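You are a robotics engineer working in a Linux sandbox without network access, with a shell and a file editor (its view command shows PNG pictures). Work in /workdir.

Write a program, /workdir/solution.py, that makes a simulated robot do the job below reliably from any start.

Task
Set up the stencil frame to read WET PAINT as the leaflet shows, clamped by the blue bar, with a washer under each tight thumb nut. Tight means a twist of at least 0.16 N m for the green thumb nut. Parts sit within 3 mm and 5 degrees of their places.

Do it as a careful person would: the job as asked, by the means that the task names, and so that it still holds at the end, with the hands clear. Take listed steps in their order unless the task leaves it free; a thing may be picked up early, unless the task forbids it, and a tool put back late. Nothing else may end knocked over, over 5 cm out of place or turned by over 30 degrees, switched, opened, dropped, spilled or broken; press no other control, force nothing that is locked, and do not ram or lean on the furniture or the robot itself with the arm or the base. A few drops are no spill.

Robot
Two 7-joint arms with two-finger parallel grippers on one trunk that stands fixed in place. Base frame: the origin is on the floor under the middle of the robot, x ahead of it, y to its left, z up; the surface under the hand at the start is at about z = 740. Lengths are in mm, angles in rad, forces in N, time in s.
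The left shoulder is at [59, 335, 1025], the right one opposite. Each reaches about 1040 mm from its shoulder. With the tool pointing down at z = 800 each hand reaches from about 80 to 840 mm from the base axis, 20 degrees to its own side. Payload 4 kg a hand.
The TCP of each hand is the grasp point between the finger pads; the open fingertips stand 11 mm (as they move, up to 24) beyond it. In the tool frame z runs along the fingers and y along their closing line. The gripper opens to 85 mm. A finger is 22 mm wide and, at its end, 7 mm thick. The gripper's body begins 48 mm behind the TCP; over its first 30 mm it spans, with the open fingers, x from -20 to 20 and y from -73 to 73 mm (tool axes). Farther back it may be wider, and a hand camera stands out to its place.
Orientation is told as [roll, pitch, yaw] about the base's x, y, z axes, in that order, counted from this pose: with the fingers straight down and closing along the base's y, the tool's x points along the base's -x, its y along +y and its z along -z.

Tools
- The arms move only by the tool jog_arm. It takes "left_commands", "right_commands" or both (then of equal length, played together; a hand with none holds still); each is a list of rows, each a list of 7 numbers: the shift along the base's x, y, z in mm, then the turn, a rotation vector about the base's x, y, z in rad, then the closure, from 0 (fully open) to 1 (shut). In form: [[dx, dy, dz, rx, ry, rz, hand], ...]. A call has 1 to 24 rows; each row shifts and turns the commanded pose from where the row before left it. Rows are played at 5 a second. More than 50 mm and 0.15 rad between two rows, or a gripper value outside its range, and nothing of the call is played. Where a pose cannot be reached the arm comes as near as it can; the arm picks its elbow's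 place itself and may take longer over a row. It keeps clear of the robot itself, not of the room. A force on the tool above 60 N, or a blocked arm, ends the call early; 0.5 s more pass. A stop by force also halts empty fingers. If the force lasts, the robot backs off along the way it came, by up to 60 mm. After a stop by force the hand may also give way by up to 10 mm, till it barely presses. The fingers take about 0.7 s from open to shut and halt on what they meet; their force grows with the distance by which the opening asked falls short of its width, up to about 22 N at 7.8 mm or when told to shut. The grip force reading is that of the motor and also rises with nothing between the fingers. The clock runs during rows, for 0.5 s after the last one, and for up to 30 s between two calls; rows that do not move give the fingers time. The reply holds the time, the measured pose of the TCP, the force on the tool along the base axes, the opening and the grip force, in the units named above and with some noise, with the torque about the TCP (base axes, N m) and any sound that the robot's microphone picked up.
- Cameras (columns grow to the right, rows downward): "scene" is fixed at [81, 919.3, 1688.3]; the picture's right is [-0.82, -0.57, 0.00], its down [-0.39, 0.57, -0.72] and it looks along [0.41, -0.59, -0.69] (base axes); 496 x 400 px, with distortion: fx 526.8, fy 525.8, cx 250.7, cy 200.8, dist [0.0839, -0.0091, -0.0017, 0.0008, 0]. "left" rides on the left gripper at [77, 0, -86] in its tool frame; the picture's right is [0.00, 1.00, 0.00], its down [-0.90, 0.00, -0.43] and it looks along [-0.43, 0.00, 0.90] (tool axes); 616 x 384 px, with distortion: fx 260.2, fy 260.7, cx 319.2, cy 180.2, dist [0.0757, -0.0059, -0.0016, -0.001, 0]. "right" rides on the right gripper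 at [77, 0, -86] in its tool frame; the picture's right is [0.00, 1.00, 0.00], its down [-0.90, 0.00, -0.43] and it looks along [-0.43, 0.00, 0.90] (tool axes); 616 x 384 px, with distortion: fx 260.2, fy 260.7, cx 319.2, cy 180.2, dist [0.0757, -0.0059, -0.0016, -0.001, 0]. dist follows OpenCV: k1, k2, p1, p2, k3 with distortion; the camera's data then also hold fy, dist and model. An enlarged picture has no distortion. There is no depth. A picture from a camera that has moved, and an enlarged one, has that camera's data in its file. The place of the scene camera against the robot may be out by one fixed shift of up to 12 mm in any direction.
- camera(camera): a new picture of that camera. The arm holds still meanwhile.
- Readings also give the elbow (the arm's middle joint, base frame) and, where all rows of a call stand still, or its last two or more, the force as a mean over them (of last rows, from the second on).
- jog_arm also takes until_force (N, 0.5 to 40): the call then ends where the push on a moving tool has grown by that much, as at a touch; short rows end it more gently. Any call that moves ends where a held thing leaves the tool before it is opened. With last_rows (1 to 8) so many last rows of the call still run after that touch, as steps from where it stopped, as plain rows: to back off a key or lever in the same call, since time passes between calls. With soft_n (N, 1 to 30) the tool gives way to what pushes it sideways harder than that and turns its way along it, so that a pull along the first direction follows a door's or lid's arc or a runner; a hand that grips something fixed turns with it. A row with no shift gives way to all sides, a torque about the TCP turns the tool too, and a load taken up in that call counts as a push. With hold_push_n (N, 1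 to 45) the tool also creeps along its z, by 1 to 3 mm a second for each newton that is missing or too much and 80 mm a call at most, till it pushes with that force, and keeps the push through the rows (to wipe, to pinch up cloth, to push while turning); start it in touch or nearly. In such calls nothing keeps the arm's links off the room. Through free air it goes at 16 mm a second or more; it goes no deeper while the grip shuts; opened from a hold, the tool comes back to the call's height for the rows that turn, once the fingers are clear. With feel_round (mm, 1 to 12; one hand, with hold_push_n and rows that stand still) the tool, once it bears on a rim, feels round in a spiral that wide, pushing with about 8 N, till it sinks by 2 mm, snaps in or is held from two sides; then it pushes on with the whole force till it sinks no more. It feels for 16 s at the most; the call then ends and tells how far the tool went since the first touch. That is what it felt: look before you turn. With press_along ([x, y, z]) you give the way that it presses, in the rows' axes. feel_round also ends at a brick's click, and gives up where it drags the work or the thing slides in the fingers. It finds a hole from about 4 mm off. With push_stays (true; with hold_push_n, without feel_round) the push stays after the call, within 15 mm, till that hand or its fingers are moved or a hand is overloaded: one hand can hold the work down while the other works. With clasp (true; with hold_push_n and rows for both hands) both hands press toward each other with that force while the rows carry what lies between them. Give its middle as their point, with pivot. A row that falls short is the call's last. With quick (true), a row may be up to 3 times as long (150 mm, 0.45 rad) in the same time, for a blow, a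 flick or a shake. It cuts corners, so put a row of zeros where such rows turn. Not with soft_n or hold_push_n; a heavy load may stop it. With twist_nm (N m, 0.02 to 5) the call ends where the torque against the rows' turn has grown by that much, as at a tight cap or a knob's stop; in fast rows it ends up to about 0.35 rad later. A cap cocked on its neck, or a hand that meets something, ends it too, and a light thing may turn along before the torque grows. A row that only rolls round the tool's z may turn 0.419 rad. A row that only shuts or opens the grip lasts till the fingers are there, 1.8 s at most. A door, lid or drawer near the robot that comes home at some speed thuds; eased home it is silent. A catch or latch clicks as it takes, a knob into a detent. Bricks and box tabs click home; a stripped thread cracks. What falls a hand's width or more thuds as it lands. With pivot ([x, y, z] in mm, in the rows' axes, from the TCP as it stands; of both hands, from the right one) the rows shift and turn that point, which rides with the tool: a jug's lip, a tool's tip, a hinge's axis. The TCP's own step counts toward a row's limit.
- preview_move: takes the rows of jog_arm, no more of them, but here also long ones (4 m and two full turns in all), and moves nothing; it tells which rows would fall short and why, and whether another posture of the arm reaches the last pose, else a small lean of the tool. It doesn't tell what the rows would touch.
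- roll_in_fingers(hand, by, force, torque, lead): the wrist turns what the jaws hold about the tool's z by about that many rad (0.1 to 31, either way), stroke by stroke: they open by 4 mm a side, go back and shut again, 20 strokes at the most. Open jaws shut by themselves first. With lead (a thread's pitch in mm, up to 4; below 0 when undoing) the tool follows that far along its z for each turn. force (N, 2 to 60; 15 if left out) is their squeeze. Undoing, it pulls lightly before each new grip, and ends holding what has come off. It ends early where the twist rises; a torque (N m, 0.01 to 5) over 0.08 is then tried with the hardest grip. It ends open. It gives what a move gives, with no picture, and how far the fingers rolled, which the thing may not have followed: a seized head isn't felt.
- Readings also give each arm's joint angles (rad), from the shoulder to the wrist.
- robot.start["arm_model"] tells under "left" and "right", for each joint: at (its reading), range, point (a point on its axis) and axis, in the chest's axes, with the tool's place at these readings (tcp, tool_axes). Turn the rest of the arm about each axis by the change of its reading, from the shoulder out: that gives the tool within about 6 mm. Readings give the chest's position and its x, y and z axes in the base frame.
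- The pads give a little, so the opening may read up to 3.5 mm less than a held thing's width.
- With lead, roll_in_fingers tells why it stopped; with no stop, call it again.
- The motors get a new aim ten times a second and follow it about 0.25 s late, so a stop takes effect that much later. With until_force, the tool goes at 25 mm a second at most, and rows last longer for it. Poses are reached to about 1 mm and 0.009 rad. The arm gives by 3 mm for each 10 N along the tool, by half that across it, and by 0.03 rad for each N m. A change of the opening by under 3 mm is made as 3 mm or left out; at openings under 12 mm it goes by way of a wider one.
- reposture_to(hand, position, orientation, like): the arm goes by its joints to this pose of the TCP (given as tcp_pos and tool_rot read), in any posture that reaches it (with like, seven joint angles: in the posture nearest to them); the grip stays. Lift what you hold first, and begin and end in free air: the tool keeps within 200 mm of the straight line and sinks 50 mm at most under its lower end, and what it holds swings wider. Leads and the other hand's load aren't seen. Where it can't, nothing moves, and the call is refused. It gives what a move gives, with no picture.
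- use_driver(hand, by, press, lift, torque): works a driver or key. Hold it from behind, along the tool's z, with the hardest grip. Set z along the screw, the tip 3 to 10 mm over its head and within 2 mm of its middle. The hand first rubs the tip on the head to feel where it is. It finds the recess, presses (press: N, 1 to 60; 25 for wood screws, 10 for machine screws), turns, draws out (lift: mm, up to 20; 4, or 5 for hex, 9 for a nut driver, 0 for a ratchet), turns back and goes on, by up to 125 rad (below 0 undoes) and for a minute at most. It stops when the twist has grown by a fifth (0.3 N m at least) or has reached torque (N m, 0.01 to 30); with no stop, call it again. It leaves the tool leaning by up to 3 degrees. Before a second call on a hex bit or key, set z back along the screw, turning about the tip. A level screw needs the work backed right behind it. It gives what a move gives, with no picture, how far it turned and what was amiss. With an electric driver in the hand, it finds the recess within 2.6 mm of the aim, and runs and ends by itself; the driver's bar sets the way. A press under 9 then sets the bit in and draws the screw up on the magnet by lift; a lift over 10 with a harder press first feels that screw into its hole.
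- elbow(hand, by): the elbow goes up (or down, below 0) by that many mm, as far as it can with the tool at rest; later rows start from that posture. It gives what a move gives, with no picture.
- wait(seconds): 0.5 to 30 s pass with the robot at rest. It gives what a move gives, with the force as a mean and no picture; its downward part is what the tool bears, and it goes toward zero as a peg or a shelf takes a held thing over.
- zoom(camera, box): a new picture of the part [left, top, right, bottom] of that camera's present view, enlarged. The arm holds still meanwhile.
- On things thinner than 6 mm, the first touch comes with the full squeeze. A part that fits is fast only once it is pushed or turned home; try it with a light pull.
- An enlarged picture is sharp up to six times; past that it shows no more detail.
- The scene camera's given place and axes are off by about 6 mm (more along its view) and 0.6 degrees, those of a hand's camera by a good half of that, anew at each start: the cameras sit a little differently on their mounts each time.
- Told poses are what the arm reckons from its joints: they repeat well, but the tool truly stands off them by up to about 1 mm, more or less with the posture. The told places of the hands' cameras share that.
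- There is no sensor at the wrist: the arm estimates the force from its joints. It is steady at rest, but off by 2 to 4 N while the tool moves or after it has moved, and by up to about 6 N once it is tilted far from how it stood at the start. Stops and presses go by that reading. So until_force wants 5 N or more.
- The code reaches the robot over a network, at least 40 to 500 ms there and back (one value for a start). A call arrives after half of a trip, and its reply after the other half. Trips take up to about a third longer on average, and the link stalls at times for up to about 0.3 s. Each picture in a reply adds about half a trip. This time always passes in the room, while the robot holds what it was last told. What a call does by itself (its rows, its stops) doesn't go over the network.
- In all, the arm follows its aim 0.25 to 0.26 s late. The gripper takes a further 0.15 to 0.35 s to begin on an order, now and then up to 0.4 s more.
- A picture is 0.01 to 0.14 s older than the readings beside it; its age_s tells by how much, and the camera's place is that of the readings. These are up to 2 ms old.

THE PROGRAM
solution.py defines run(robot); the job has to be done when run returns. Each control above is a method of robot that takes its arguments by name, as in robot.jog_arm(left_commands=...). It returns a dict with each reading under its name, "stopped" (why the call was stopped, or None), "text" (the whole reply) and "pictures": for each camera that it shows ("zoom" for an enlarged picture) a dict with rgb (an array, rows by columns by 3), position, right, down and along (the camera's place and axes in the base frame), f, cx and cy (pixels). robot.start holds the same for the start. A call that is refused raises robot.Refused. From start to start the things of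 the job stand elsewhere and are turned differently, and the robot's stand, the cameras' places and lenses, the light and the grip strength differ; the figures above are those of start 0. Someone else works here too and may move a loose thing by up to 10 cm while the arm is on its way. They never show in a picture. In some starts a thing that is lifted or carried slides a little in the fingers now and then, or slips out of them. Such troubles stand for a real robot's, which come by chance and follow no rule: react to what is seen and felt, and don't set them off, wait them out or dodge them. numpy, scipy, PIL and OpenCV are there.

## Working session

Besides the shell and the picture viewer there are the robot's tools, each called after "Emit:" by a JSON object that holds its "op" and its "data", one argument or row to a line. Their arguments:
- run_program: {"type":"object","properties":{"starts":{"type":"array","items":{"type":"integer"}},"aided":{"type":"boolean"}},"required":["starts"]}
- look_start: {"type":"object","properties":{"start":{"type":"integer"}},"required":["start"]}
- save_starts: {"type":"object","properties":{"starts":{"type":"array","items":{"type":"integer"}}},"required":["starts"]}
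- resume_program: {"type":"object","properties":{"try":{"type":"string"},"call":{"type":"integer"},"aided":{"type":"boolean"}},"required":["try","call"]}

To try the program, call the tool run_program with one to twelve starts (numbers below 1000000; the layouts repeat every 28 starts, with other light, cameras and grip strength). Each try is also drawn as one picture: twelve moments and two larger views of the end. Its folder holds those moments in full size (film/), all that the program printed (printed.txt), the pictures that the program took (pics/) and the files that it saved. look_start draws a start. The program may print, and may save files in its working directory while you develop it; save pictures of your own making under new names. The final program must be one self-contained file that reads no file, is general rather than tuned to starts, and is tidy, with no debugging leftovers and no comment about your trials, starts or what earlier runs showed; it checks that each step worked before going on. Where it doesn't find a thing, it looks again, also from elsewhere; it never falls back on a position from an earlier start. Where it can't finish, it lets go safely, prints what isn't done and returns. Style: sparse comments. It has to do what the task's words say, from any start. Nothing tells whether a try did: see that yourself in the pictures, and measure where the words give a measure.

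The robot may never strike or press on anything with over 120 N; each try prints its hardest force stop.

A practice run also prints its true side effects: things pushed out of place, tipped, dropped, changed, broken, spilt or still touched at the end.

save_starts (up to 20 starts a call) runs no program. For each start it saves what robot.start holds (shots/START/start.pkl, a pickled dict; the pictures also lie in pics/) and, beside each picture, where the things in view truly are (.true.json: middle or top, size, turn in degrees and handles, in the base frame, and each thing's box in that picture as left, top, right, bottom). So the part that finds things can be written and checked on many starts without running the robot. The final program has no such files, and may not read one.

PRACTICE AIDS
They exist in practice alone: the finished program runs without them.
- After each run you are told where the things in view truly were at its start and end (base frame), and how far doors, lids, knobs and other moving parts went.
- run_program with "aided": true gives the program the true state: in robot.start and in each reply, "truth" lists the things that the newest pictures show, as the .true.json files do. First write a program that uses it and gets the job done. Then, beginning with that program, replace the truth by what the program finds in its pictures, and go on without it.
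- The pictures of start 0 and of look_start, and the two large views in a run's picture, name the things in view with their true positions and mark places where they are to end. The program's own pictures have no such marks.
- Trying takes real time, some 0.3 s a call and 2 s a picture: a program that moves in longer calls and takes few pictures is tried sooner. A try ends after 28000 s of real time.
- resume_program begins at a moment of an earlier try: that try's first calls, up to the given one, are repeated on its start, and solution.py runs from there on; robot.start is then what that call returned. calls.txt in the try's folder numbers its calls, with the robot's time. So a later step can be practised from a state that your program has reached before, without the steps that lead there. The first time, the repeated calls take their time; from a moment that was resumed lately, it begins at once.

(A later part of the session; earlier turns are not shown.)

```bash
cd /workdir && ls && wc -l src/*.py solution.py && cat src/a_core.py src/b_shapes.py
```

```text
__pycache__
base.py
cal.pkl
cal0.npy
dat.py
ed.py
lay.py
mk.sh
mo.py
montage.py
off.py
pics
runs
shots
sol_029.py
solution.py
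src
src_bak1
src_bak2
start0
t1.py
t2.py
t3.py
t4.py
tb.py
    99 src/a_core.py
   141 src/b_shapes.py
   274 src/c_view.py
   134 src/d_hand.py
   288 src/e_bench.py
   543 src/f_job.py
    42 src/y_debug.py
  1521 solution.py
  3042 total
"""Set up the stencil frame to read WET PAINT, clamp it, and tighten both thumb nuts."""
from collections import namedtuple
from contextlib import suppress
from functools import lru_cache
from itertools import product

import cv2
import numpy as np
from scipy.ndimage import grey_opening, maximum_filter
from scipy.spatial.transform import Rotation

PI = np.pi
UP = np.array([0.0, 0.0, 1.0])
inv = np.linalg.inv
norm = np.linalg.norm


class Trouble(Exception):
    """A step did not work; the caller looks again and retries."""


class FrameLost(Trouble):
    """The frame doesn't show where it is expected."""


# ---------------------------------------------------------------- poses

def pose(place=(0, 0, 0), yaw=0.0, lean=(0, 0, 0)):
    T = np.eye(4)
    T[:3, :3] = (Rotation.from_rotvec(np.array(lean, float)) * Rotation.from_euler("z", yaw)).as_matrix()
    T[:3, 3] = place
    return T


DOWN = np.diag([-1.0, 1.0, -1.0, 1.0])
CAMERA = pose((77, 0, -86), PI / 2, (0, -np.radians(25.5), 0))


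def tool(place, yaw=0.0, lean=(0, 0, 0)):
    return pose(place, yaw, lean) @ DOWN


def apply(T, points):
    return np.asarray(points, float) @ T[:3, :3].T + T[:3, 3]


def shifted(T, by):
    return pose(by) @ T


def raised(T, by):
    return shifted(T, (0, 0, by))


def twist(x):
    return pose(x[:3], 0.0, x[3:6])


def untwist(T):
    return np.r_[T[:3, 3], Rotation.from_matrix(T[:3, :3]).as_rotvec()]


def tilt_of(T):
    return np.arccos(np.clip(T[2, 2], -1, 1))


def yaw_and_lean(T):
    axis = np.cross(UP, T[:3, 2])
    lean = axis / max(norm(axis), 1e-9) * tilt_of(T)
    level = Rotation.from_rotvec(-lean).as_matrix() @ T[:3, :3]
    return np.arctan2(level[1, 0], level[0, 0]), lean


def yaw_of(T):
    return yaw_and_lean(T)[0]


def bearing(vector):
    return np.arctan2(vector[1], vector[0])


def apart(A, B):
    return norm(A[:2, 3] - B[:2, 3])


def grid(*axes):
    return np.stack(np.meshgrid(*axes, indexing="ij"), -1).reshape(-1, len(axes)).astype(float)


def unit(vectors):
    return vectors / np.maximum(norm(vectors, axis=-1, keepdims=True), 1e-9)


def box_gap(points, T, box):
    """How far each point lies outside the box; below zero inside it."""
    local = apply(inv(T), points)
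    out = np.maximum(np.array(box[0]) - local, local - np.array(box[1]))
    return norm(np.maximum(out, 0), axis=-1) + np.minimum(out.max(-1), 0)


# ---------------------------------------------------------------- shapes of the parts

BENCH = 740.0
FRAME_TOP, PIN_TOP, STUD_TOP = 11.0, 19.0, 43.0
PITCH, PIN_V, STUD_U, STUD_V, LIP_V = 37.0, 31.0, 190.0, 18.0, -37.0
TEXT = "WET PAINT"
STROKES = {
    "W": [[(-10.3, 4), (-5.2, -22), (0, -1.5), (5.2, -22), (10.3, 4)]],
    "E": [[(-7.4, 4), (-7.4, -22)], [(-1.5, 4), (7.6, 4)], [(-1.5, -9), (4.6, -9)], [(-1.5, -22), (7.6, -22)]],
    "T": [[(-9, 4), (9, 4)], [(0, 4), (0, -22)]],
    "P": [[(-6.5, 4), (-6.5, -22)], [(0, 4.2), (5, 3.2), (8.5, -1), (8.5, -5), (5, -9.5), (0, -10.6)]],
    "A": [[(-9.5, -22), (0, 4)], [(4, -4), (9.8, -22)], [(0, -14.2), (7, -14.2)]],
    "I": [[(-4.6, 4), (4.6, 4)], [(0, 4), (0, -22)], [(-4.6, -22), (4.6, -22)]],
    "N": [[(-7.7, -22), (-7.7, 4), (7.9, -22), (7.9, 4)]],
    " ": [],
}

# An edge row holds a point and the normals of the two faces that meet there.
Edges = namedtuple("Edges", "rows colour sign behind", defaults=(1, ()))
Shape = namedtuple("Shape", "name edges boxes level")


def line(corners, pitch, gap=1.5):
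    """Points and outward normals along a line that has the material on its left."""
    rows = []
    for a, b in zip(np.array(corners[:-1], float), np.array(corners[1:], float)):
        length, way = norm(b - a), unit(b - a)
        steps = np.linspace(gap, length - gap, max(2, round(length / pitch)))
        rows += [[*(a + s * way), way[1], -way[0]] for s in steps]
    return np.array(rows)


def oblong(u0, v0, u1, v1, pitch, gap=1.5):
    return line([(u0, v0), (u1, v0), (u1, v1), (u0, v1), (u0, v0)], pitch, gap)


def circle(u, v, radius, count):
    """A negative radius makes a hole."""
    angles = (np.arange(count) + 0.5) * 2 * PI / count
    normals = np.c_[np.cos(angles), np.sin(angles)]
    return np.c_[(u, v) + radius * normals, normals]


def brim(rim, z, facing=1):
    one = np.ones((len(rim), 1))
    return np.hstack([rim[:, :2], z * one, facing * one * UP, rim[:, 2:], 0 * one])


def walls(rim, low, high):
    return np.vstack([brim(rim, low, -1), brim(rim, high)])


def face(rim, z):
    """The outline of a top face, which counts from every side."""
    rows = brim(rim, z)
    rows[:, 6:] = 0.01 * rows[:, 6:] - UP
    return rows


def post(u, v, radius, heights):
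    rim = circle(u, v, radius, 16)
    before, after = (np.c_[unit(rim[:, 2:] + np.roll(rim[:, 2:], k, 0)), np.zeros(16)] for k in (1, -1))
    return np.vstack([np.c_[rim[:, :2], np.full(16, z), before, after] for z in heights])


def frame_shape(free_slots=range(9), with_pins=True):
    window = oblong(-166, -28, 166, 10, 6, 3) * (1, 1, -1, -1)
    window = window[np.isin(np.round(window[:, 0] / PITCH) + 4, free_slots)]
    ends = np.vstack([line([(206, -46), (206, 46)], 3, 9), line([(-206, 46), (-206, -46)], 3, 9)])
    edges = [Edges(face(np.vstack([oblong(-206, -46, 206, 46, 6, 9), ends, window]), FRAME_TOP), "light")]
    pins = [(PITCH * (slot - 4) + side, PIN_V, 2.5) for slot in free_slots for side in (-10, 10)]
    if pins and with_pins:
        rows = [np.vstack([brim(circle(*pin, 16), FRAME_TOP, -1), post(*pin, FRAME_TOP + np.r_[1:4])]) for pin in pins]
        edges.append(Edges(np.vstack(rows), "light", -1))
    studs = [((u - 3, STUD_V - 3, 0), (u + 3, STUD_V + 3, STUD_TOP)) for u in (-STUD_U, STUD_U)]
    row_of_pins = ((-161, PIN_V - 2.5, 0), (161, PIN_V + 2.5, PIN_TOP))
    return Shape("frame", edges, [((-206, -46, 0), (206, 46, FRAME_TOP)), row_of_pins, *studs], FRAME_TOP)


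FRAME = frame_shape()
PLATE, LIP = ((-18, -36, 0), (18, 38, 2)), ((-18, -38, 0), (18, -36, 16))
STENCIL = Shape("stencil", [
    Edges(face(np.vstack([line([(18, -36), (18, 38), (-18, 38), (-18, -36)], 2.5),
                          circle(-10, PIN_V, -3, 10), circle(10, PIN_V, -3, 10)]), 1.9), "lit yellow", 1, [LIP]),
    Edges(np.vstack([walls(line([(-18, -38), (18, -38)], 2.5), 0, 16), brim(line([(18, -36), (-18, -36)], 2.5), 16),
                     [[18 * u, LIP_V + v, z, u, 0, 0, 0, v, 0] for u, v, z in product((-1, 1), (-1, 1), (5, 9, 13))]]),
          "yellow", 1, [PLATE]),
], [PLATE, LIP], 2.0)

BAR = Shape("bar", [
    Edges(walls(np.vstack([line([(-202, -7.5), (202, -7.5)], 4), line([(202, -7.5), (202, 7.5)], 1.2),
                           line([(202, 7.5), (-202, 7.5)], 4), line([(-202, 7.5), (-202, -7.5)], 1.2)]), 0, 12),
          "blue"),
    Edges(face(np.vstack([circle(u, 0, -4.2, 16) for u in (-STUD_U, STUD_U)]), 12), "light"),
], [((-202, -7.5, 0), (202, 7.5, 12))], 6.0)

WASHER = Shape("washer", [
    Edges(walls(np.vstack([circle(0, 0, 10, 48), circle(0, 0, -3.4, 20)]), 0.3, 1.8), "any"),
], [((-10, -10, 0), (10, 10, 2))], 2.0)

RIDGE, UNDER_WASHER = ((-4, -17, 0), (4, 17, 16)), ((-10, -10, 16), (10, 10, 18))
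REST = Shape("rest", [
    Edges(walls(oblong(-20, -20, 20, 20, 2.5, 2), 0, 6), "wood", 1, [RIDGE, UNDER_WASHER]),
    Edges(face(oblong(-4, -17, 4, 17, 1.5), 16), "any", 1, [UNDER_WASHER]),
], [((-20, -20, 0), (20, 20, 6)), RIDGE], 6.0)

NUT = Shape("nut", [
    Edges(np.vstack([walls(circle(0, 0, 12.8, 40), 6.4, 15.4), post(0, 0, 13, (9, 13))]), "green"),
    Edges(face(circle(0, 0, -3.1, 16), 16), "light"),
], [((-13, -13, 0), (13, 13, 16))], 16.0)


def tip_reach(opening):
    return np.interp(opening, [0, 12, 26, 42, 85], [24.0, 24.4, 23.8, 22.2, 10.7])


def finger_boxes(opening):
    """Pad, finger and links of both sides, in the tool frame."""
    inner, tip = opening / 2, tip_reach(opening)
    sizes = [(11.2, 7.5, 38, 0), (8, 15.5, 60, 10), (13, 34, 80, 40), (15, 46, 100, 56), (20, 64, 125, 72)]
    return [((-x, min(side * inner, side * (inner + y)), tip - back), (x, max(side * inner, side * (inner + y)), tip - front))
            for side in (-1, 1) for x, y, back, front in sizes]


def box_points(box, pitch=25.0):
    return grid(*[np.linspace(a, b, int((b - a) / pitch) + 2) for a, b in zip(*box)])


def finger_points(opening):
    pad, finger, _, _, _, other_pad, other_finger, _, _, _ = finger_boxes(opening)
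    return np.vstack([box_points(box, 7.0) for box in (pad, finger, other_pad, other_finger)])


def hand_points(opening):
    """The outside of fingers, links, camera and wrist, in the tool frame."""
    links = [(x, side * (y + opening / 4), z) for x, side, (y, z) in
             product((-14, 14), (-1, 1), ((12, 24), (20, 10), (32, -18), (46, -42), (62, -62), (62, -100)))]
    wrist = [np.c_[circle(0, 0, 46, 12)[:, :2], np.full(12, z)] for z in range(-100, -360, -35)]
    return np.vstack([links, box_points(((50, -24, -120), (100, 24, -82))), *wrist])
```

```bash
cd /workdir && cat src/c_view.py
```

```text
# ---------------------------------------------------------------- seeing

Fit = namedtuple("Fit", "T quality seen mount")


def blocked(eye, points, solids, margin):
    """Whether the line of sight through each point meets one of the boxes."""
    hit = np.zeros(len(points), bool)
    for T, (low, high) in solids:
        back = inv(T)
        start = apply(back, eye)
        way = apply(back, points) - start + 1e-9
        a, b = (np.array(low) - margin - start) / way, (np.array(high) + margin - start) / way
        hit |= np.maximum(np.minimum(a, b).max(1), 0) < np.maximum(a, b).min(1)
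    return hit


class View:
    def __init__(self, picture, hand):
        self.picture, self.tint, self.f = picture, hand.tint, picture["f"]
        self.size = np.array(picture["rgb"].shape[1::-1])
        told = np.eye(4)
        left, _, right = np.linalg.svd(np.array([picture["right"], picture["down"], picture["along"]], float).T)
        told[:3, :3], told[:3, 3] = left @ right, picture["position"]
        self.tool, self.T = told @ inv(CAMERA), told @ hand.mount
        self.fingers = [(self.tool, box) for box in finger_boxes(hand.width)]
        self.margin = 0.9 if hand.calibrated else 6.0
        self.layers = {}

    def project(self, points, T=None):
        local = apply(inv(self.T if T is None else T), points)
        depth = np.maximum(local[..., 2], 1.0)
        x, y = np.clip(local[..., 0] / depth, -2.5, 2.5), np.clip(local[..., 1] / depth, -2.5, 2.5)
        if "dist" in self.picture:
            k1, k2, p1, p2, k3 = self.picture["dist"]
            r2 = np.minimum(x * x + y * y, 4.0)
            grow = 1 + r2 * (k1 + r2 * (k2 + r2 * k3))
            x, y = (x * grow + 2 * p1 * x * y + p2 * (r2 + 2 * x * x),
                    y * grow + 2 * p2 * x * y + p1 * (r2 + 2 * y * y))
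        return np.stack([self.picture["cx"] - 0.5 + self.f * x,
                         self.picture["cy"] - 0.5 + self.picture.get("fy", self.f) * y], -1)

    def shows(self, points, solids=(), border=4):
        pixels = self.project(points)
        shown = ((pixels > border) & (pixels < self.size - 1 - border)).all(1)
        shown &= apply(inv(self.T), points)[:, 2] > 20
        shown[shown] = ~(blocked(self.T[:3, 3], points[shown], self.fingers, self.margin)
                         | blocked(self.T[:3, 3], points[shown], solids, 1.2))
        return shown

    def layer(self, colour):
        """A picture in which the colour stands about one above the bench."""
        if colour not in self.layers:
            rgb = cv2.GaussianBlur((self.picture["rgb"] / self.tint).astype(np.float32), (0, 0), 0.7)
            total = rgb.sum(2) + 20
            r, g, b = np.moveaxis(rgb / total[..., None], 2, 0)
            around = cv2.GaussianBlur(total, (0, 0), 12)
            light = 2 * total / around
            if colour == "any":
                layer = np.dstack([1.5 * light, 14 * (r - g), 14 * (g - b)])
            elif colour in ("light", "total"):
                layer = light if colour == "light" else total
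            elif colour == "lit yellow":  # unlike a hue, this doesn't spread into the dark beside it
                paint = np.maximum(r + g - 2 * b, 0) * total
                layer = paint / np.maximum(cv2.blur(maximum_filter(paint, 13), (7, 7)), 0.35 * around)
            else:
                layer = np.clip({"yellow": (r + g - 2 * b) / 0.7, "wood": (r - 1.5 * g + 0.5 * b) / 0.08, "blue": (b - r) / 0.22,
                                 "green": (g - np.maximum(r, b)) / 0.13}[colour], 0, 1)
            self.layers[colour] = layer.astype(np.float32)
        return self.layers[colour]

    def sample(self, colour, pixels):
        pixels = pixels.astype(np.float32)
        values = cv2.remap(self.layer(colour), pixels[..., 0], pixels[..., 1], cv2.INTER_LINEAR,
                           borderMode=cv2.BORDER_REPLICATE)
        return np.atleast_3d(values)

    def plan(self, colour, centre, half, step, solids=()):
        """The layer redrawn from above on the level of centre, and where it is valid."""
        marks = step * np.arange(-half, half + 1)
        points = centre + grid(marks, marks, [0])
        size = (len(marks), len(marks))
        return self.sample(colour, self.project(points).reshape(*size, 2)), self.shows(points, solids).reshape(size)

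    def outline(self, edges, T):
        """The edge points that bound the part from this side: places, tangents and outward directions."""
        points, first, second = np.split(edges.rows, 3, axis=1)
        eye = apply(inv(T), self.T[:3, 3])
        keep = (((eye - points) * first).sum(1) > 0) != (((eye - points) * second).sum(1) > 0)
        keep &= ~blocked(eye, points, [(np.eye(4), box) for box in edges.behind], 0.4)
        turned = unit(np.stack([np.cross(first, second), first + second])[:, keep]) @ T[:3, :3].T
        return apply(T, points[keep]), turned[0], turned[1]

    def trace(self, edges, T, reach, solids):
        """Look across each expected edge for the real one."""
        points, along, outward = self.outline(edges, T)
        shown = self.shows(points, solids)
        if not shown.any():
            return np.zeros((0, 9)), len(points)
        points, along, outward = points[shown], along[shown], outward[shown]
        pixels = self.project(points)
        normals = unit(self.project(points + 0.2 * along) - pixels)[:, ::-1] * (1, -1)
        normals *= np.sign(((self.project(points + 0.2 * outward) - pixels) * normals).sum(1))[:, None]
        scale = self.f / apply(inv(self.T), points)[:, 2]
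        step = np.maximum(reach * scale / 8, 0.5)
        marks = np.arange(-11, 12)
        across = self.sample(edges.colour, pixels[:, None] + (step[:, None] * marks)[..., None] * normals[:, None])
        drop = (across[:, :-4] + across[:, 1:-3] - across[:, 3:-1] - across[:, 4:]) / 2
        drop = norm(drop, axis=2) if edges.colour == "any" else edges.sign * drop[..., 0]
        before, peak, after = drop[:, :-2], drop[:, 1:-1], drop[:, 2:]
        appeal = np.where((peak >= before) & (peak >= after), np.tanh(2 * peak), 0) * np.exp(-(marks[3:-3] / 9) ** 2)
        best = np.arange(len(points)), appeal.argmax(1)
        bend = np.minimum(before[best] - 2 * peak[best] + after[best], -1e-6)
        offset = (best[1] - 8 + np.clip((before[best] - after[best]) / (2 * bend), -0.5, 0.5)) * step
        found = (appeal[best] > 0) & (peak[best] > 0.13)
        return np.c_[apply(inv(T), points), pixels + offset[:, None] * normals, normals, scale, found], len(shown)


def fit(shape, views, T, spread, reaches=(4, 2.5, 1.5, 1.0), solids=(), about=np.eye(4)):
    """Move the shape onto the edges seen. The spread allows for three shifts and three turns in the axes of
    about, which are told in the shape's own; six more are for the camera's mount."""
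    spread = np.r_[spread, 0.25]
    x, homes = np.zeros(len(spread)), [view.T for view in views]

    def placed(x):
        return T @ about @ twist(x) @ inv(about), twist(x[6:]) if len(x) > 7 else np.eye(4)

    def misses(x):
        at, mount = placed(x)
        gaps = [(view.project(apply(at, rows[:, :3]), home @ mount) - rows[:, 3:5]) * rows[:, 5:7]
                for view, home, rows in zip(views, homes, traced)]
        return np.vstack(gaps).sum(1) + x[-1]  # blur makes a part look a little fatter or thinner

    for reach in reaches:
        at, mount = placed(x)
        traced, expected = [], 0
        for view, home in zip(views, homes):
            view.T = home @ mount
            traces = [view.trace(edges, at, reach, solids) for edges in shape.edges]
            view.T = home
            traced.append(np.vstack([rows for rows, _ in traces]))
            expected += sum(count for _, count in traces)
        scale, found = np.vstack(traced)[:, 7:].T
        if found.sum() < 8:
            return Fit(T, 0.0, 0.0, np.eye(4))
        noise = np.maximum(0.4, 0.12 * scale)
        slope = np.array([misses(x + 1e-3 * way) for way in np.diag(spread)]).T
        miss = misses(x)
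        slope, change = (slope - miss[:, None]) / 1e-3, np.zeros(len(x))
        for width in (1.0, 0.5, 0.3, 0.2, 0.2):
            left = (miss + slope @ change) / np.maximum(2 * noise, width * reach * scale)
            weight = found / noise ** 2 / (1 + left ** 2) ** 2 * min(1.0, 100 * len(views) / found.sum())
            change = -np.linalg.solve(slope.T @ (weight[:, None] * slope) + np.eye(len(x)),
                                      slope.T @ (weight * miss) + x / spread)
        x += change * spread
    close = (found > 0) & (abs(misses(x)) < np.maximum(1.0, 0.5 * scale))
    at, mount = placed(x)
    return Fit(at, close.mean(), len(close) / expected, mount)


def search(shape, view, centre, radius, step, yaws, solids=()):
    """Try the shape lying flat at each place and yaw near centre; returns the best poses with their scores."""
    level = np.array(centre, float) + shape.level * UP
    eye, outlines = view.T[:3, 3], []

    def flat(points):
        return (eye + (points - eye) * (level[2] - eye[2]) / (points[:, 2:] - eye[2]) - level)[:, :2]

    for yaw, edges in product(yaws, shape.edges):
        points, along, outward = view.outline(edges, pose(centre, yaw))
        normals = unit(flat(points + 0.2 * along) - flat(points))[:, ::-1] * (1, -1)
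        normals *= edges.sign * np.sign(((flat(points + 0.2 * outward) - flat(points)) * normals).sum(1))[:, None]
        ways = np.round(bearing(normals.T) * 8 / PI).astype(int) % 16
        outlines.append((edges.colour, np.round(flat(points) / step).astype(int), ways))
    span = int(radius / step)
    rim = min(max(abs(cells).max(initial=0) for _, cells, _ in outlines), 150)
    strength = {}
    for colour in {edges.colour for edges in shape.edges}:
        plan, valid = view.plan(colour, level, span + rim, step, solids)
        dx, dy = np.gradient(np.atleast_3d(cv2.GaussianBlur(plan, (0, 0), 0.8)), axis=(0, 1))
        for way in range(16):
            drop = -4 * (dx * np.cos(way * PI / 8) + dy * np.sin(way * PI / 8))
            drop *= (drop ** 2 / (16 * (dx ** 2 + dy ** 2) + 1e-6)) ** 2
            drop = norm(drop, axis=2) if colour == "any" else drop[..., 0]
            strength[colour, way] = (np.tanh(1.5 * drop) * valid).astype(np.float32)
    scores = np.zeros((len(yaws), 2 * span + 1, 2 * span + 1), np.float32)
    for k, score in enumerate(scores):
        groups = outlines[k * len(shape.edges):(k + 1) * len(shape.edges)]
        for colour, cells, ways in groups:
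            for (i, j), way in zip(np.clip(cells, -rim, rim) + rim, ways):
                score += strength[colour, way][i:i + 2 * span + 1, j:j + 2 * span + 1]
        score /= max(1, sum(len(ways) for _, _, ways in groups))
    best, top = scores.argmax(0), scores.max(0)
    peaks = sorted(zip(*np.nonzero((top == maximum_filter(top, int(30 / step))) & (top > 0.15))), key=lambda c: -top[c])
    return [(top[i, j], pose(centre + step * np.array([i - span, j - span, 0]), yaws[best[i, j]])) for i, j in peaks[:6]]


class Chart:
    """One wide view redrawn as a map of the bench."""
    XS, YS = np.arange(160, 940, 4.0), np.arange(-640, 720, 4.0)

    def __init__(self, view, frame):
        points = grid(self.XS, self.YS, [BENCH])
        self.view, self.pixels = view, view.project(points).reshape(len(self.XS), -1, 2)
        self.shown = view.shows(points).reshape(len(self.XS), -1)
        on_frame = blocked(view.T[:3, 3], points, [(frame, ((-206, -46, 0), (206, 46, FRAME_TOP)))], 5)
        total, yellow = self.colour("total"), self.colour("yellow")
        level = np.median(total[self.shown & (self.XS < 720)[:, None] & (abs(self.YS) < 500)])
        pale = (total > 1.35 * level) | ((total > 0.9 * level) & (self.colour("wood") > 0.25))
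        white = self.shown & ~on_frame.reshape(self.shown.shape) & pale & (yellow < 0.25) & (self.XS > 650)[:, None]
        white = cv2.morphologyEx(white.astype(np.uint8), cv2.MORPH_OPEN, np.ones((2, 2), np.uint8))
        count, labels, stats, _ = cv2.connectedComponentsWithStats(white, connectivity=4)
        self.paper, self.front = np.zeros(white.shape, bool), np.full(len(self.YS), np.inf)
        for k in range(1, count):
            if stats[k, cv2.CC_STAT_AREA] > 200 and stats[k, [cv2.CC_STAT_TOP, cv2.CC_STAT_HEIGHT]].sum() > len(self.XS) - 30:
                hull = cv2.convexHull(cv2.findNonZero((labels == k).astype(np.uint8)))
                sheet = cv2.fillConvexPoly(np.zeros_like(white), hull, 1) > 0
                first = np.where(sheet.any(0), sheet.argmax(0), len(self.XS) - 1)
                foot = (first < first.min() + 6) & sheet.any(0) & self.shown[first - 2, np.arange(len(first))]
                self.front = np.minimum(self.front, np.where(foot, self.XS[first], np.inf))
                self.paper |= sheet

    def colour(self, name):
        return self.view.sample(name, self.pixels)[..., 0]

    def patches(self, colour, size, solids):
        """The middles of patches of the colour that don't belong to the solids."""
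        mask = (self.colour(colour) > 0.6) & self.shown & ~self.paper
        i, j = np.nonzero(mask)
        mask[i, j] = ~blocked(self.view.T[:3, 3], np.c_[self.XS[i], self.YS[j], np.full(len(i), BENCH)], solids, 4)
        heat = cv2.GaussianBlur(mask.astype(np.float32), (0, 0), size / 12)
        peaks = np.argwhere((heat == maximum_filter(heat, size // 4)) & (heat > 0.4))
        return [np.array([self.XS[i], self.YS[j], BENCH]) for i, j in peaks]


class Leaflets:
    """The leaflets as slopes that rise from the near edge of the paper."""
    HEIGHT, RUN = 268.0, 0.5

    def __init__(self, charts):
        fronts = np.sort([chart.front for chart in charts] + [np.full(len(Chart.YS), np.inf)], axis=0)
        self.front = grey_opening(np.where(fronts[1] < fronts[0] + 20, fronts[1], fronts[0]), 25)
        solid = (Chart.XS[:, None] >= self.front).astype(np.uint8)
        outside, inside = (cv2.distanceTransform(mask, cv2.DIST_L2, 5) for mask in (1 - solid, solid))
        self.gaps = np.minimum(4 * (outside - inside) - 2, 500)

    def gap(self, points):
        height = points[:, 2] - BENCH
        i = np.clip((points[:, 0] - self.RUN * height - Chart.XS[0]) / 4 + 0.5, 0, len(Chart.XS) - 1).astype(int)
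        j = np.clip((points[:, 1] - Chart.YS[0]) / 4 + 0.5, 0, len(Chart.YS) - 1).astype(int)
        return np.maximum(0.9 * self.gaps[i, j], height - self.HEIGHT).min()


def read_letter(view, T, solids=()):
    """The letter cut out of a stencil, or None where it can't be told."""
    us, vs = np.arange(-15, 15, 0.5), np.arange(-27, 9, 0.5)
    points = apply(T, grid(us, vs, [1]))
    shown = view.shows(points, [(T, LIP), *solids]).reshape(len(us), -1)
    if shown.mean() < 0.55:
        return None
    yellow = view.sample("yellow", view.project(points).reshape(len(us), -1, 2))[..., 0][shown]
    cut = 1 - yellow / max(np.percentile(yellow, 75), 0.3)
    if (cut > 0.35).mean() < 0.02:
        return " "
    likeness = {}
    for letter in set(TEXT) - {" "}:
        drawn = np.zeros(shown.shape, np.uint8)
        for stroke in STROKES[letter]:
            cv2.polylines(drawn, [np.round((np.array(stroke) + (15, 27)) * 2).astype(np.int32)[:, ::-1].copy()], False, 255, 7)
        likeness[letter] = np.corrcoef(cv2.GaussianBlur(drawn, (0, 0), 1.5)[shown], cut)[0, 1]
    second, first = sorted(likeness, key=likeness.get)[-2:]
    return first if likeness[first] > 0.6 and likeness[first] > likeness[second] + 0.05 else None
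```

```bash
cd /workdir && cat src/d_hand.py src/y_debug.py
```

```text
# ---------------------------------------------------------------- arms

class Hand:
    def __init__(self, robot, name):
        self.robot, self.name = robot, name
        self.side = 1 if name == "left" else -1
        self.mount, self.tint, self.calibrated = np.eye(4), np.ones(3), False
        self.frame = self.view = None  # the stencil frame's pose as this hand reckons it, and its last picture
        self.part = self.grip = self.held_width = None
        self.opening, self.bias = 0.0, np.zeros(3)  # bias: the tool's place by the camera's data, less its told place
        self.read(robot.start)
        joints = np.array(robot.start["arm_model"][name]["point"])
        self.shoulder = joints[1] + robot.start["chest position"]
        self.span = norm(joints[3] - joints[1]) + norm(joints[5] - joints[3])
        self.wrist = norm(joints[5] - robot.start["arm_model"][name]["tcp"])

    def read(self, reply):
        self.T = np.eye(4)
        self.T[:3, :3] = Rotation.from_euler("xyz", reply[self.name + "_tool_rot"]).as_matrix()
        self.T[:3, 3] = reply[self.name + "_tcp_pos"] + self.bias
        self.T = self.T @ DOWN
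        self.width = reply[self.name + "_gripper_width"]
        self.force = norm(reply[self.name + "_contact_force"])
        self.roll = PI - reply[self.name + "_joint angles"][6]
        return reply["stopped"]

    def angles(self, T):
        """Yaw, on the branch that the wrist can take; lean; and how far the wrist is rolled from its stop."""
        yaw, lean = yaw_and_lean(T @ DOWN)
        heading = bearing(apply(T, (0, 0, -self.wrist)) - self.shoulder)
        roll = self.side * (yaw - heading) % (2 * PI)
        if T is self.T:
            roll += 2 * PI * np.round((self.roll - roll) / (2 * PI))
        return heading + self.side * roll, lean, roll

    def reaches(self, T, spare=14.0):
        stretch = norm(apply(T, (0, 0, -self.wrist)) - self.shoulder)
        return 280 < stretch < self.span - spare and 0.3 < self.angles(T)[2] < 2 * PI - 0.45

    def upright(self, place, roll, lean=(0, 0, 0)):
        return tool(place, bearing(np.array(place) - self.shoulder) + self.side * roll, lean)

    def path(self, start, goal, step=40.0, turn=0.14):
        (yaw0, lean0, _), (yaw1, lean1, _) = self.angles(start), self.angles(goal)
        shift = goal[:3, 3] - start[:3, 3]
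        count = int(max(norm(shift) / step, np.hypot(yaw1 - yaw0, norm(lean0) + norm(lean1)) / turn
                        if abs(yaw1 - yaw0) > turn else np.hypot(yaw1 - yaw0, norm(lean1 - lean0)) / turn)) + 1
        way = []
        for s in np.linspace(0, 1, count + 1):
            yaw, first, last = yaw0 + s * (yaw1 - yaw0), lean0, lean1
            if self.part:  # the lean turns along, which keeps the part level
                first, last = apply(pose(yaw=yaw - yaw0), lean0), apply(pose(yaw=yaw - yaw1), lean1)
            way.append(tool(start[:3, 3] + s * shift, yaw, first + s * (last - first)))
        return way

    def load(self):
        """Points on the outside of the held part, in the tool frame."""
        boxes = self.part.shape.boxes if self.part else []
        return np.vstack([np.zeros((0, 3))] + [apply(self.grip, box_points(box)) for box in boxes])

    def slipped(self):
        return self.width < 0.5 * self.held_width

    def jog(self, steps, **options):
        """Play steps of six numbers; True if they ended at a touch that was asked for."""
        rows = [[*map(float, step), float(1 - self.opening / 85)] for step in steps]
        for first in range(0, len(rows), 24):
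            stop = self.read(self.robot.jog_arm(**{self.name + "_commands": rows[first:first + 24]}, **options))
            log_jog(self, stop)
            if self.part:
                self.part.T = self.T @ self.grip
                if self.slipped():
                    raise Trouble("the %s has left the fingers" % self.part.name)
            if stop and "as much as was asked" in stop:
                return True
            if stop and "left the tool" not in stop:
                raise Trouble(stop)
            if stop:
                break
        return False

    def move(self, goal, step=40.0, turn=0.14, **options):
        for _ in range(3):
            way = self.path(self.T, goal, step, turn)
            steps = [np.r_[b[:3, 3] - a[:3, 3], untwist(b @ inv(a))[3:]] for a, b in zip(way, way[1:])]
            if self.jog(steps + [np.zeros(6)], **options):
                return True
            miss = untwist(inv(goal) @ self.T)
            if norm(miss[:3]) < 4 and norm(miss[3:]) < 0.03:
                return False
        raise Trouble("the %s arm can't reach the pose" % self.name)

    def settle(self, goal, points=((0, 0, 0),), within=0.4, tries=8):
        """Work against the joints' dead band till the given tool points stand where the goal has them."""
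        for _ in range(tries):
            miss = apply(goal, points) - apply(self.T, points)
            if norm(miss[:, :2], axis=1).max() < within and abs(miss[:, 2]).max() < 3 * within:
                return
            turn = untwist(goal @ inv(self.T))[3:]
            lever = apply(self.T, points).mean(0) - self.T[:3, 3]
            gain = 0.55 if abs(miss).max() < 2.5 else 0.85
            self.jog([gain * np.r_[miss.mean(0) - np.cross(turn, lever), turn]])
            if self.force > 14:
                raise Trouble("the %s hand has met something" % self.name)
            within *= 1.07

    def rise(self, by):
        self.jog([np.r_[0, 0, by / 3, 0, 0, 0]] * 3)

    def open(self, width):
        self.part, self.opening = None, width
        self.jog([np.zeros(6)])

    def let_go(self):
        """Lower what is held till it touches something, and open."""
        self.part = None
        self.jog([np.r_[0, 0, -12.0, 0, 0, 0]] * 24, until_force=7)
        self.open(45.0)

    def look(self):
        self.view = View(self.robot.camera(camera=self.name)["pictures"][self.name], self)
        self.bias = self.bias + 0.6 * (self.view.tool - self.T)[:3, 3]
        self.T = self.view.tool
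        return self.view

    def zoom(self, middle, radius):
        """Enlarge the part of the last view round this point."""
        pixels, size = self.view.project(middle + radius * grid([-1, 1], [-1, 1], [0])), self.view.size
        half = size / 2 * np.clip((np.ptp(pixels, axis=0) / size).max(), 1 / 6, 1)
        centre = np.clip(self.view.project(middle), half, size - half)
        box = [int(round(v)) for v in np.r_[centre - half, centre + half]]
        return View(self.robot.zoom(camera=self.name, box=box)["pictures"]["zoom"], self)


import pickle, time
_N = [0]
def show(T):
    x = untwist(T)
    return "(%.1f %.1f %.1f | %.2f %.2f %.2f)" % (*x[:3], *np.degrees(yaw_and_lean(T)[1][:2]), np.degrees(yaw_of(T)))
def note(tag, hand, views, items, solids, T):
    _N[0] += 1
    print("  #%d %s %s %s %s" % (_N[0], tag, hand.name[0] if hand else "", " ".join("%s q%.2f s%.2f" % (s.name, f.quality, f.seen) for s, f in items), show(T)), flush=True)
    ims = []
    for view in views:
        im = view.picture["rgb"].copy()
        for shape, f in items:
            home = view.T
            view.T = home @ f.mount
            for e in shape.edges:
                P = view.outline(e, f.T)[0]
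                for x, y in view.project(P[view.shows(P, solids)]):
                    im[int(round(y)), int(round(x))] = (255, 0, 0)
            view.T = home
        ims.append(im[:384])
    cv2.imwrite("n%03d.jpg" % _N[0], np.hstack(ims)[..., ::-1], [cv2.IMWRITE_JPEG_QUALITY, 92])
    pickle.dump(([(v.picture, v.T, v.tool, v.tint, v.fingers) for v in views], [(s.name, f.T) for s, f in items], solids), open("n%03d.pkl" % _N[0], "wb"))
def log(*a):
    print(*a, flush=True)

def dump(job):
    hands = [{k: v for k, v in vars(h).items() if k not in ("robot", "view", "part")} for h in job.hands]
    parts = [(p.shape.name, p.T, p.key, p.rest) for p in job.parts]
    pickle.dump((hands, parts, vars(job.leaflets), [(c.view.picture, c.view.T, c.view.tint, c.paper, c.shown) for c in job.charts]), open("state.pkl", "wb"))


def log_jog(hand, stop):
    if hand.part and (hand.slipped() or (stop and "as much as was asked" not in stop) or abs(hand.width - hand.held_width) > 0.7):
        at = hand.T @ hand.grip
        print("HELD", hand.part.name, "width", hand.width, "of", hand.held_width, "at", np.round(at[:3, 3], 1), "before", np.round(hand.part.T[:3, 3], 1), stop, flush=True)
    elif stop and "as much as was asked" not in stop:
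        print("STOP", stop, flush=True)
def log_trouble(trouble):
    print("TROUBLE", type(trouble).__name__, trouble, flush=True)
    if not isinstance(trouble, Trouble):
        import traceback; traceback.print_exc()
```

```bash
cd /workdir && cat src/e_bench.py
```

```text
# ---------------------------------------------------------------- knowing the bench

CRUISE = BENCH + STUD_TOP + 9
ALL_YAWS = np.radians(np.arange(0, 360, 5.0))
FLAT = [3, 3, 0.4, 0.004, 0.004, 0.08]
FALLEN = [4, 4, 6, 0.12, 0.12, 0.1]
NEEDED = [*TEXT, "bar", "washer", "washer", "nut", "nut"]


class Part:
    def __init__(self, shape, T, key=None, rest=None):
        self.shape, self.T, self.rest = shape, T, rest
        self.key = shape.name if key is None else key
        self.name = name_of(self.key)
        self.seat = None  # its pose in the frame, once it is there

    def solids(self):
        own = [(self.T, box) for box in self.shape.boxes]
        return own if self.rest is None or self.seat is not None else own + [(self.rest, box) for box in REST.boxes]

    def fallen(self):
        """Whether it lies on top of something else."""
        return self.rest is None and (self.T[2, 3] > BENCH + 3 or tilt_of(self.T) > 0.06)


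def name_of(key):
    return key if len(key) > 1 else "%s stencil" % (key.strip() or "blank")


def fit_lying(shape, view, T, solids, reaches):
    """Fit a part that lies flat on the bench or, failing that, has fallen onto something."""
    spread = [8, 3, 0.4, 0.004, 0.002, 0.03] if shape is BAR else FLAT
    best = fit(shape, [view], T, spread, reaches, solids)
    sight, enough = view.T[:3, 3] - T[:3, 3], max(best.quality + 0.1, 0.7)
    for height in (6, 14, 26) if best.quality < 0.8 and shape is not REST else ():
        spread = [8, 4, 6, 0.15, 0.04, 0.03] if shape is BAR else FALLEN
        found = fit(shape, [view], shifted(T, sight * height / sight[2]), spread, (7, 5, *reaches), solids)
        if found.quality > enough and found.T[2, 3] > BENCH - 2:
            best, enough = found, found.quality
    return best


class Bench:
    """Where the frame, the parts and the leaflets are, and how the hands get about among them."""

    def __init__(self, robot):
        self.robot = robot
        self.hands = [Hand(robot, "left"), Hand(robot, "right")]
        self.parts, self.lost, self.charts, self.leaflets = [], [], [], None

    def other(self, hand):
        return self.hands[hand is self.hands[0]]

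    def solids(self, but=None):
        return [solid for part in self.parts if part is not but for solid in part.solids()]

    def seated_solids(self, *shapes):
        return [solid for shape in shapes or (STENCIL, BAR, WASHER, NUT) for part in self.seated(shape) for solid in part.solids()]

    def obstacles(self, but=None):
        return self.solids(but) + [(self.hands[0].frame, box) for box in FRAME.boxes]

    def loose(self, key):
        return [part for part in self.parts if part.key == key and part.seat is None]

    def seated(self, shape):
        return [part for part in self.parts if part.shape is shape and part.seat is not None]

    def lose(self, part):
        """Strike a part off till it has been seen again."""
        part.seat = None
        self.parts.remove(part)
        self.lost.append(part)

    # -------- getting about

    def headroom(self, hand, T):
        """The gap between the leaflets and the hand with its load."""
        points = np.vstack([hand_points(hand.opening), hand.load()])
        return self.leaflets.gap(apply(T, points)) if self.leaflets else np.inf

    def park(self, hand):
        home = hand.upright((330, 430 * hand.side, 1040), PI / 2)
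        if apart(hand.T, home) > 20:
            self.fly(hand, home)

    def travel(self, hand, goal):
        self.park(self.other(hand))
        self.fly(hand, goal)

    def fly(self, hand, goal):
        """Go above everything on the bench, backing off from the leaflets where the straight way is tight."""
        points = np.vstack([finger_points(max(hand.opening, hand.width)), hand.load()])
        long_load = bool(hand.part and hand.part.shape is BAR)
        lifts = [max(0, CRUISE + 12 * long_load - apply(T, points)[:, 2].min()) for T in (hand.T, goal)]
        if lifts[0] > 2:
            hand.move(raised(hand.T, lifts[0]), step=20)
        stops = [raised(goal, lifts[1])]
        gaps = [self.headroom(hand, T) for T in hand.path(hand.T, stops[0])]
        if min(gaps) < min(20, gaps[0] - 1, gaps[-1] - 1):
            limit = self.leaflets.front.min() - 115
            stops = [shifted(T, (min(0, limit - T[0, 3]), 0, 0)) for T in (hand.T, stops[0])] + stops
        for stop in stops + [goal]:
            if norm(untwist(inv(stop) @ hand.T) * [1, 1, 1, 100, 100, 100]) > 3:
                hand.move(stop, *((25, 0.08) if long_load else ()))

    def vantage(self, place, aim, hands=None, spin=None, across=(0, 0, 0), room=20):
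        """A hand, and a pose for it that has the place at the given point of its tool frame.
        Given across, the line of sight is to be square to that direction."""
        options, body = [], hand_points(0)
        leans = [(0, 0), *product((0.2, 0.4, 0.6), (0, -0.8, 0.8))]
        for hand, roll, (lean, veer) in product(hands or self.hands, np.arange(0.5, 5.8, 0.2), leans):
            axis = apply(pose(yaw=bearing(place - hand.shoulder) + veer), (0, -1, 0))
            T = hand.upright(place, roll, lean * axis) @ pose(-np.array(aim))
            headroom = self.leaflets.gap(apply(T, body))
            if headroom > room and hand.reaches(T, 25) and hand.reaches(raised(T, 50), 20):
                cost = 4 * lean + abs(veer) + apart(T, hand.T) / 150 + abs(roll - (hand.roll if spin is None else spin))
                cost += max(0, 30 - headroom) / 5 + abs(((T @ CAMERA)[:3, 3] - place) @ across) / 3
                options.append((cost, hand, T))
        if not options:
            raise Trouble("no pose reaches that place")
        return min(options, key=lambda option: option[0])[1:]

    # -------- the frame

    def frame_edges(self, with_pins=True):
        filled = [round(part.seat[0, 3] / PITCH) + 4 for part in self.seated(STENCIL)]
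        return frame_shape([slot for slot in range(len(TEXT)) if slot not in filled], with_pins)

    def frame_moved(self, hand, T):
        """Take up a new measure of the frame for both hands and for all that sits in it."""
        shift = T @ inv(hand.frame)
        for each in self.hands:
            each.frame = pose((*apply(shift, each.frame[:3, 3])[:2], BENCH), yaw_of(shift @ each.frame))
        for part in self.parts:
            if part.seat is not None:
                part.T = T @ part.seat

    def see_frame(self, hand, views, load=(), lengthwise=True):
        """The frame's pose in close views of it; without lengthwise, its place along its length is kept."""
        shape, solids, best = self.frame_edges(), self.seated_solids() + list(load), None
        below = pose(apply(inv(hand.frame), hand.T[:3, 3]) * (1, 0, 0))
        for shift in (0, -4, 4) if lengthwise else (0,):
            found = fit(shape, views, hand.frame @ pose((shift, 0, 0)), [3 if lengthwise else 0.01, 3, 0.6, 0.005, 0.005, 0.015],
                        (5, 3, 2, 1.2, 1), solids, below)
            if best is None or found.quality > best.quality + 0.03:
                best = found
        note("frame", hand, views, [(shape, best)], solids, inv(hand.frame) @ best.T)
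        if best.quality < 0.6:
            raise FrameLost("the frame isn't where it was")
        self.frame_moved(hand, best.T)
        return best.T

    def find_frame(self, hand):
        """Search for the frame from one high place after another."""
        shape = self.frame_edges(with_pins=False)
        known = next((each.frame for each in (hand, self.other(hand)) if each.frame is not None), None)
        places = [(440, 100 * hand.side), (560, 100 * hand.side), (440, 330 * hand.side), (440, -80 * hand.side), (330, 0)]
        yaws = np.radians(np.arange(0, 360, 2.0))
        if known is not None:
            places.insert(0, (min(known[0, 3] - 70, 540), hand.side * max(hand.side * known[1, 3], -110)))
            yaws = yaw_of(known) + np.radians(np.arange(-60, 60, 2.0))
        hand.opening = 0.0
        for x, y in places:
            self.travel(hand, hand.upright((x, y, 1010), 0.5))
            view = hand.look()
            if not hand.calibrated:
                colour = np.median(view.picture["rgb"][:200, 100:520].reshape(-1, 3), axis=0)
                hand.tint = view.tint = colour / colour.mean()
            for _, T in search(shape, view, (x + 80, y, BENCH), 330, 4.0, yaws)[:2]:
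                found = fit(shape, [view], T, [8, 8, 0.5 if hand.calibrated else 6, 0.005, 0.005, 0.03], (10, 7, 4, 2.5, 2))
                note("find frame", hand, [view], [(shape, found)], (), found.T)
                if found.quality > 0.75 and found.seen > 0.3:
                    return found.T
        raise Trouble("the stencil frame is nowhere to be seen")

    def calibrate(self, hand):
        """Find how the camera sits on the hand, from views of the frame with the wrist rolled."""
        frame = self.find_frame(hand)
        spots = apply(frame, [(u, 0, 0) for u in (-150, 150)])
        spot = spots[norm(spots - hand.shoulder, axis=1).argmin()]
        views = [hand.view]
        for roll in (0.6, 2.2, 3.8, 5.4):
            self.travel(hand, hand.upright((*spot[:2], 890), roll))
            views.append(hand.look())
        frame[2, 3] = BENCH
        found = fit(FRAME, views, frame, [8, 8, 0.3, 0.005, 0.005, 0.03, 5, 5, 5, 0.01, 0.01, 0.01],
                    (14, 10, 7, 4, 2.5, 1.5, 1, 1))
        note("calibrate", hand, views, [(FRAME, found)], (), found.mount)
        if found.quality < 0.75:
            raise Trouble("the %s camera can't be checked against the frame" % hand.name)
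        hand.mount, hand.calibrated = found.mount, True
        hand.frame = pose((*found.T[:2, 3], BENCH), yaw_of(found.T))

    # -------- the parts

    def examine(self, hand, shape, place, radius, solids, yaws=ALL_YAWS):
        """The part of this shape near the place in the hand's last view, or None.
        A stencil whose letter can't be read comes with a question mark."""
        view, first = hand.view, REST if shape is WASHER else shape
        for score, T in search(first, view, place, radius, 1.5, [0.0] if shape is NUT else yaws, solids)[:1]:
            if score < 0.25:
                continue
            close = view
            if shape is not STENCIL or norm(view.T[:3, 3] - T[:3, 3]) > 240:
                close = hand.zoom(T[:3, 3] + 8 * UP, 55 if shape is STENCIL else 35)
            if shape is WASHER:
                turns = yaw_of(T) + grid([0, PI / 2], ALL_YAWS[:5] / 2 - 0.09).sum(1)
                T = (search(REST, close, T[:3, 3], 5, 0.8, turns) or [(0, T)])[0][1]
            found = fit_lying(first, close, T, solids, (4, 2.5, 1.5, 1))
            note("examine %.2f" % score, hand, [close], [(first, found)], solids, found.T)
            if found.quality < 0.6 or found.seen < 0.45:
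                continue
            if shape is STENCIL:
                return Part(shape, found.T, read_letter(close, found.T, solids) or "?")
            if shape is NUT:
                return Part(shape, found.T)
            for _, T in search(WASHER, close, found.T[:3, 3] + 16 * UP, 9, 0.5, [yaw_of(found.T)])[:1]:
                washer = fit(WASHER, [close], T, [2, 2, 0.4, 0.004, 0.004, 0.001], (1.5, 1, 0.7))
                if washer.quality > 0.75:
                    return Part(WASHER, washer.T, rest=found.T)
        return None

    def examine_bar(self, view, place, radius):
        for _, T in search(BAR, view, place, radius, 4.0, np.radians(np.arange(0, 180, 1.5)))[:1]:
            for _, T in search(BAR, view, T[:3, 3], 30, 2.0, yaw_of(T) + np.radians(np.arange(-2, 2.1, 0.5)))[:1]:
                found = fit_lying(BAR, view, T, (), (8, 5, 3, 2))
                note("bar", None, [view], [(BAR, found)], (), found.T)
                ends = apply(found.T, [(u, 0, 12) for u in (-178, -214, 178, 214)])
                shown = view.shows(ends).reshape(2, 2).all(1)
                blue = view.sample("blue", view.project(ends)[None]).reshape(2, 2)[shown]
                if found.quality > 0.7 and found.seen > 0.6 and shown.any() and (blue[:, 0] > blue[:, 1] + 0.3).all():
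                    return Part(BAR, found.T)
        return None

    def missing(self):
        keys = [part.key for part in self.parts]
        return [key for key in set(NEEDED) if keys.count(key) < NEEDED.count(key)]

    def record(self, part):
        letters = [key for key in self.missing() if len(key) == 1]
        if part.shape is STENCIL and (part.key == "?" or part.fallen()) and len(letters) == 1:
            part = Part(STENCIL, part.T, letters[0])
        on_stud = any(box_gap(part.T[:3, 3], self.hands[0].frame, stud) < 1 for stud in FRAME.boxes[2:])
        if part.key != "?" and not on_stud:
            self.parts = [known for known in self.parts if known.seat is not None or known.shape is not part.shape
                          or apart(known.T, part.T) > 20] + [part]

    def scan(self, hand):
        """Take a wide view and record the parts in it that aren't known yet."""
        chart = Chart(hand.look(), hand.frame)
        for shape, colour, size in ((STENCIL, "yellow", 36), (WASHER, "wood", 28), (NUT, "green", 24)):
            for place in chart.patches(colour, size, self.solids()):
                if (norm(place - hand.frame[:3, 3]) < 560
                        and not any(box_gap(place + 2 * UP, *solid) < 5 for solid in self.solids())):
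                    part = self.examine(hand, shape, place, 30, self.seated_solids(shape))
                    if part:
                        self.record(part)
        if "bar" in self.missing():
            part = self.examine_bar(chart.view, np.r_[hand.T[:2, 3], BENCH], 300)
            if part:
                self.record(part)
        return chart

    def survey(self, hand, offset=0.0):
        """Scan the hand's side of the bench, and map the leaflets."""
        far, near = (560, -0.3), (380, 0.0)
        for (x, lean), y in ((far, 380), (near, 380), (near, 100), (far, 100)) if hand.side > 0 else ((far, -230), (near, -230)):
            self.travel(hand, hand.upright((x - abs(offset) / 2, y + offset, 1030), 0.4 + abs(offset) / 200, (0, lean, 0)))
            self.charts.append(self.scan(hand))
            self.leaflets = Leaflets(self.charts)

    def hunt(self, key, last=None):
        """Look for a part, first round the pose in which it last was, then all over the bench."""
        for spin in (None, 1.0, 4.2) if last is not None else ():
            height, across = (270, last[:3, 0]) if key == "bar" else (200, np.zeros(3))
            hand, T = self.vantage(np.r_[last[:2, 3], BENCH], (15, 0, height), spin=spin, across=across)
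            hand.opening = 0.0
            self.travel(hand, T)
            self.scan(hand)
            if key not in self.missing():
                return
        for offset, hand in product((80, -80), self.hands):
            self.survey(hand, offset)
            if key not in self.missing():
                return
        raise Trouble("the %s is nowhere to be seen" % name_of(key))
```

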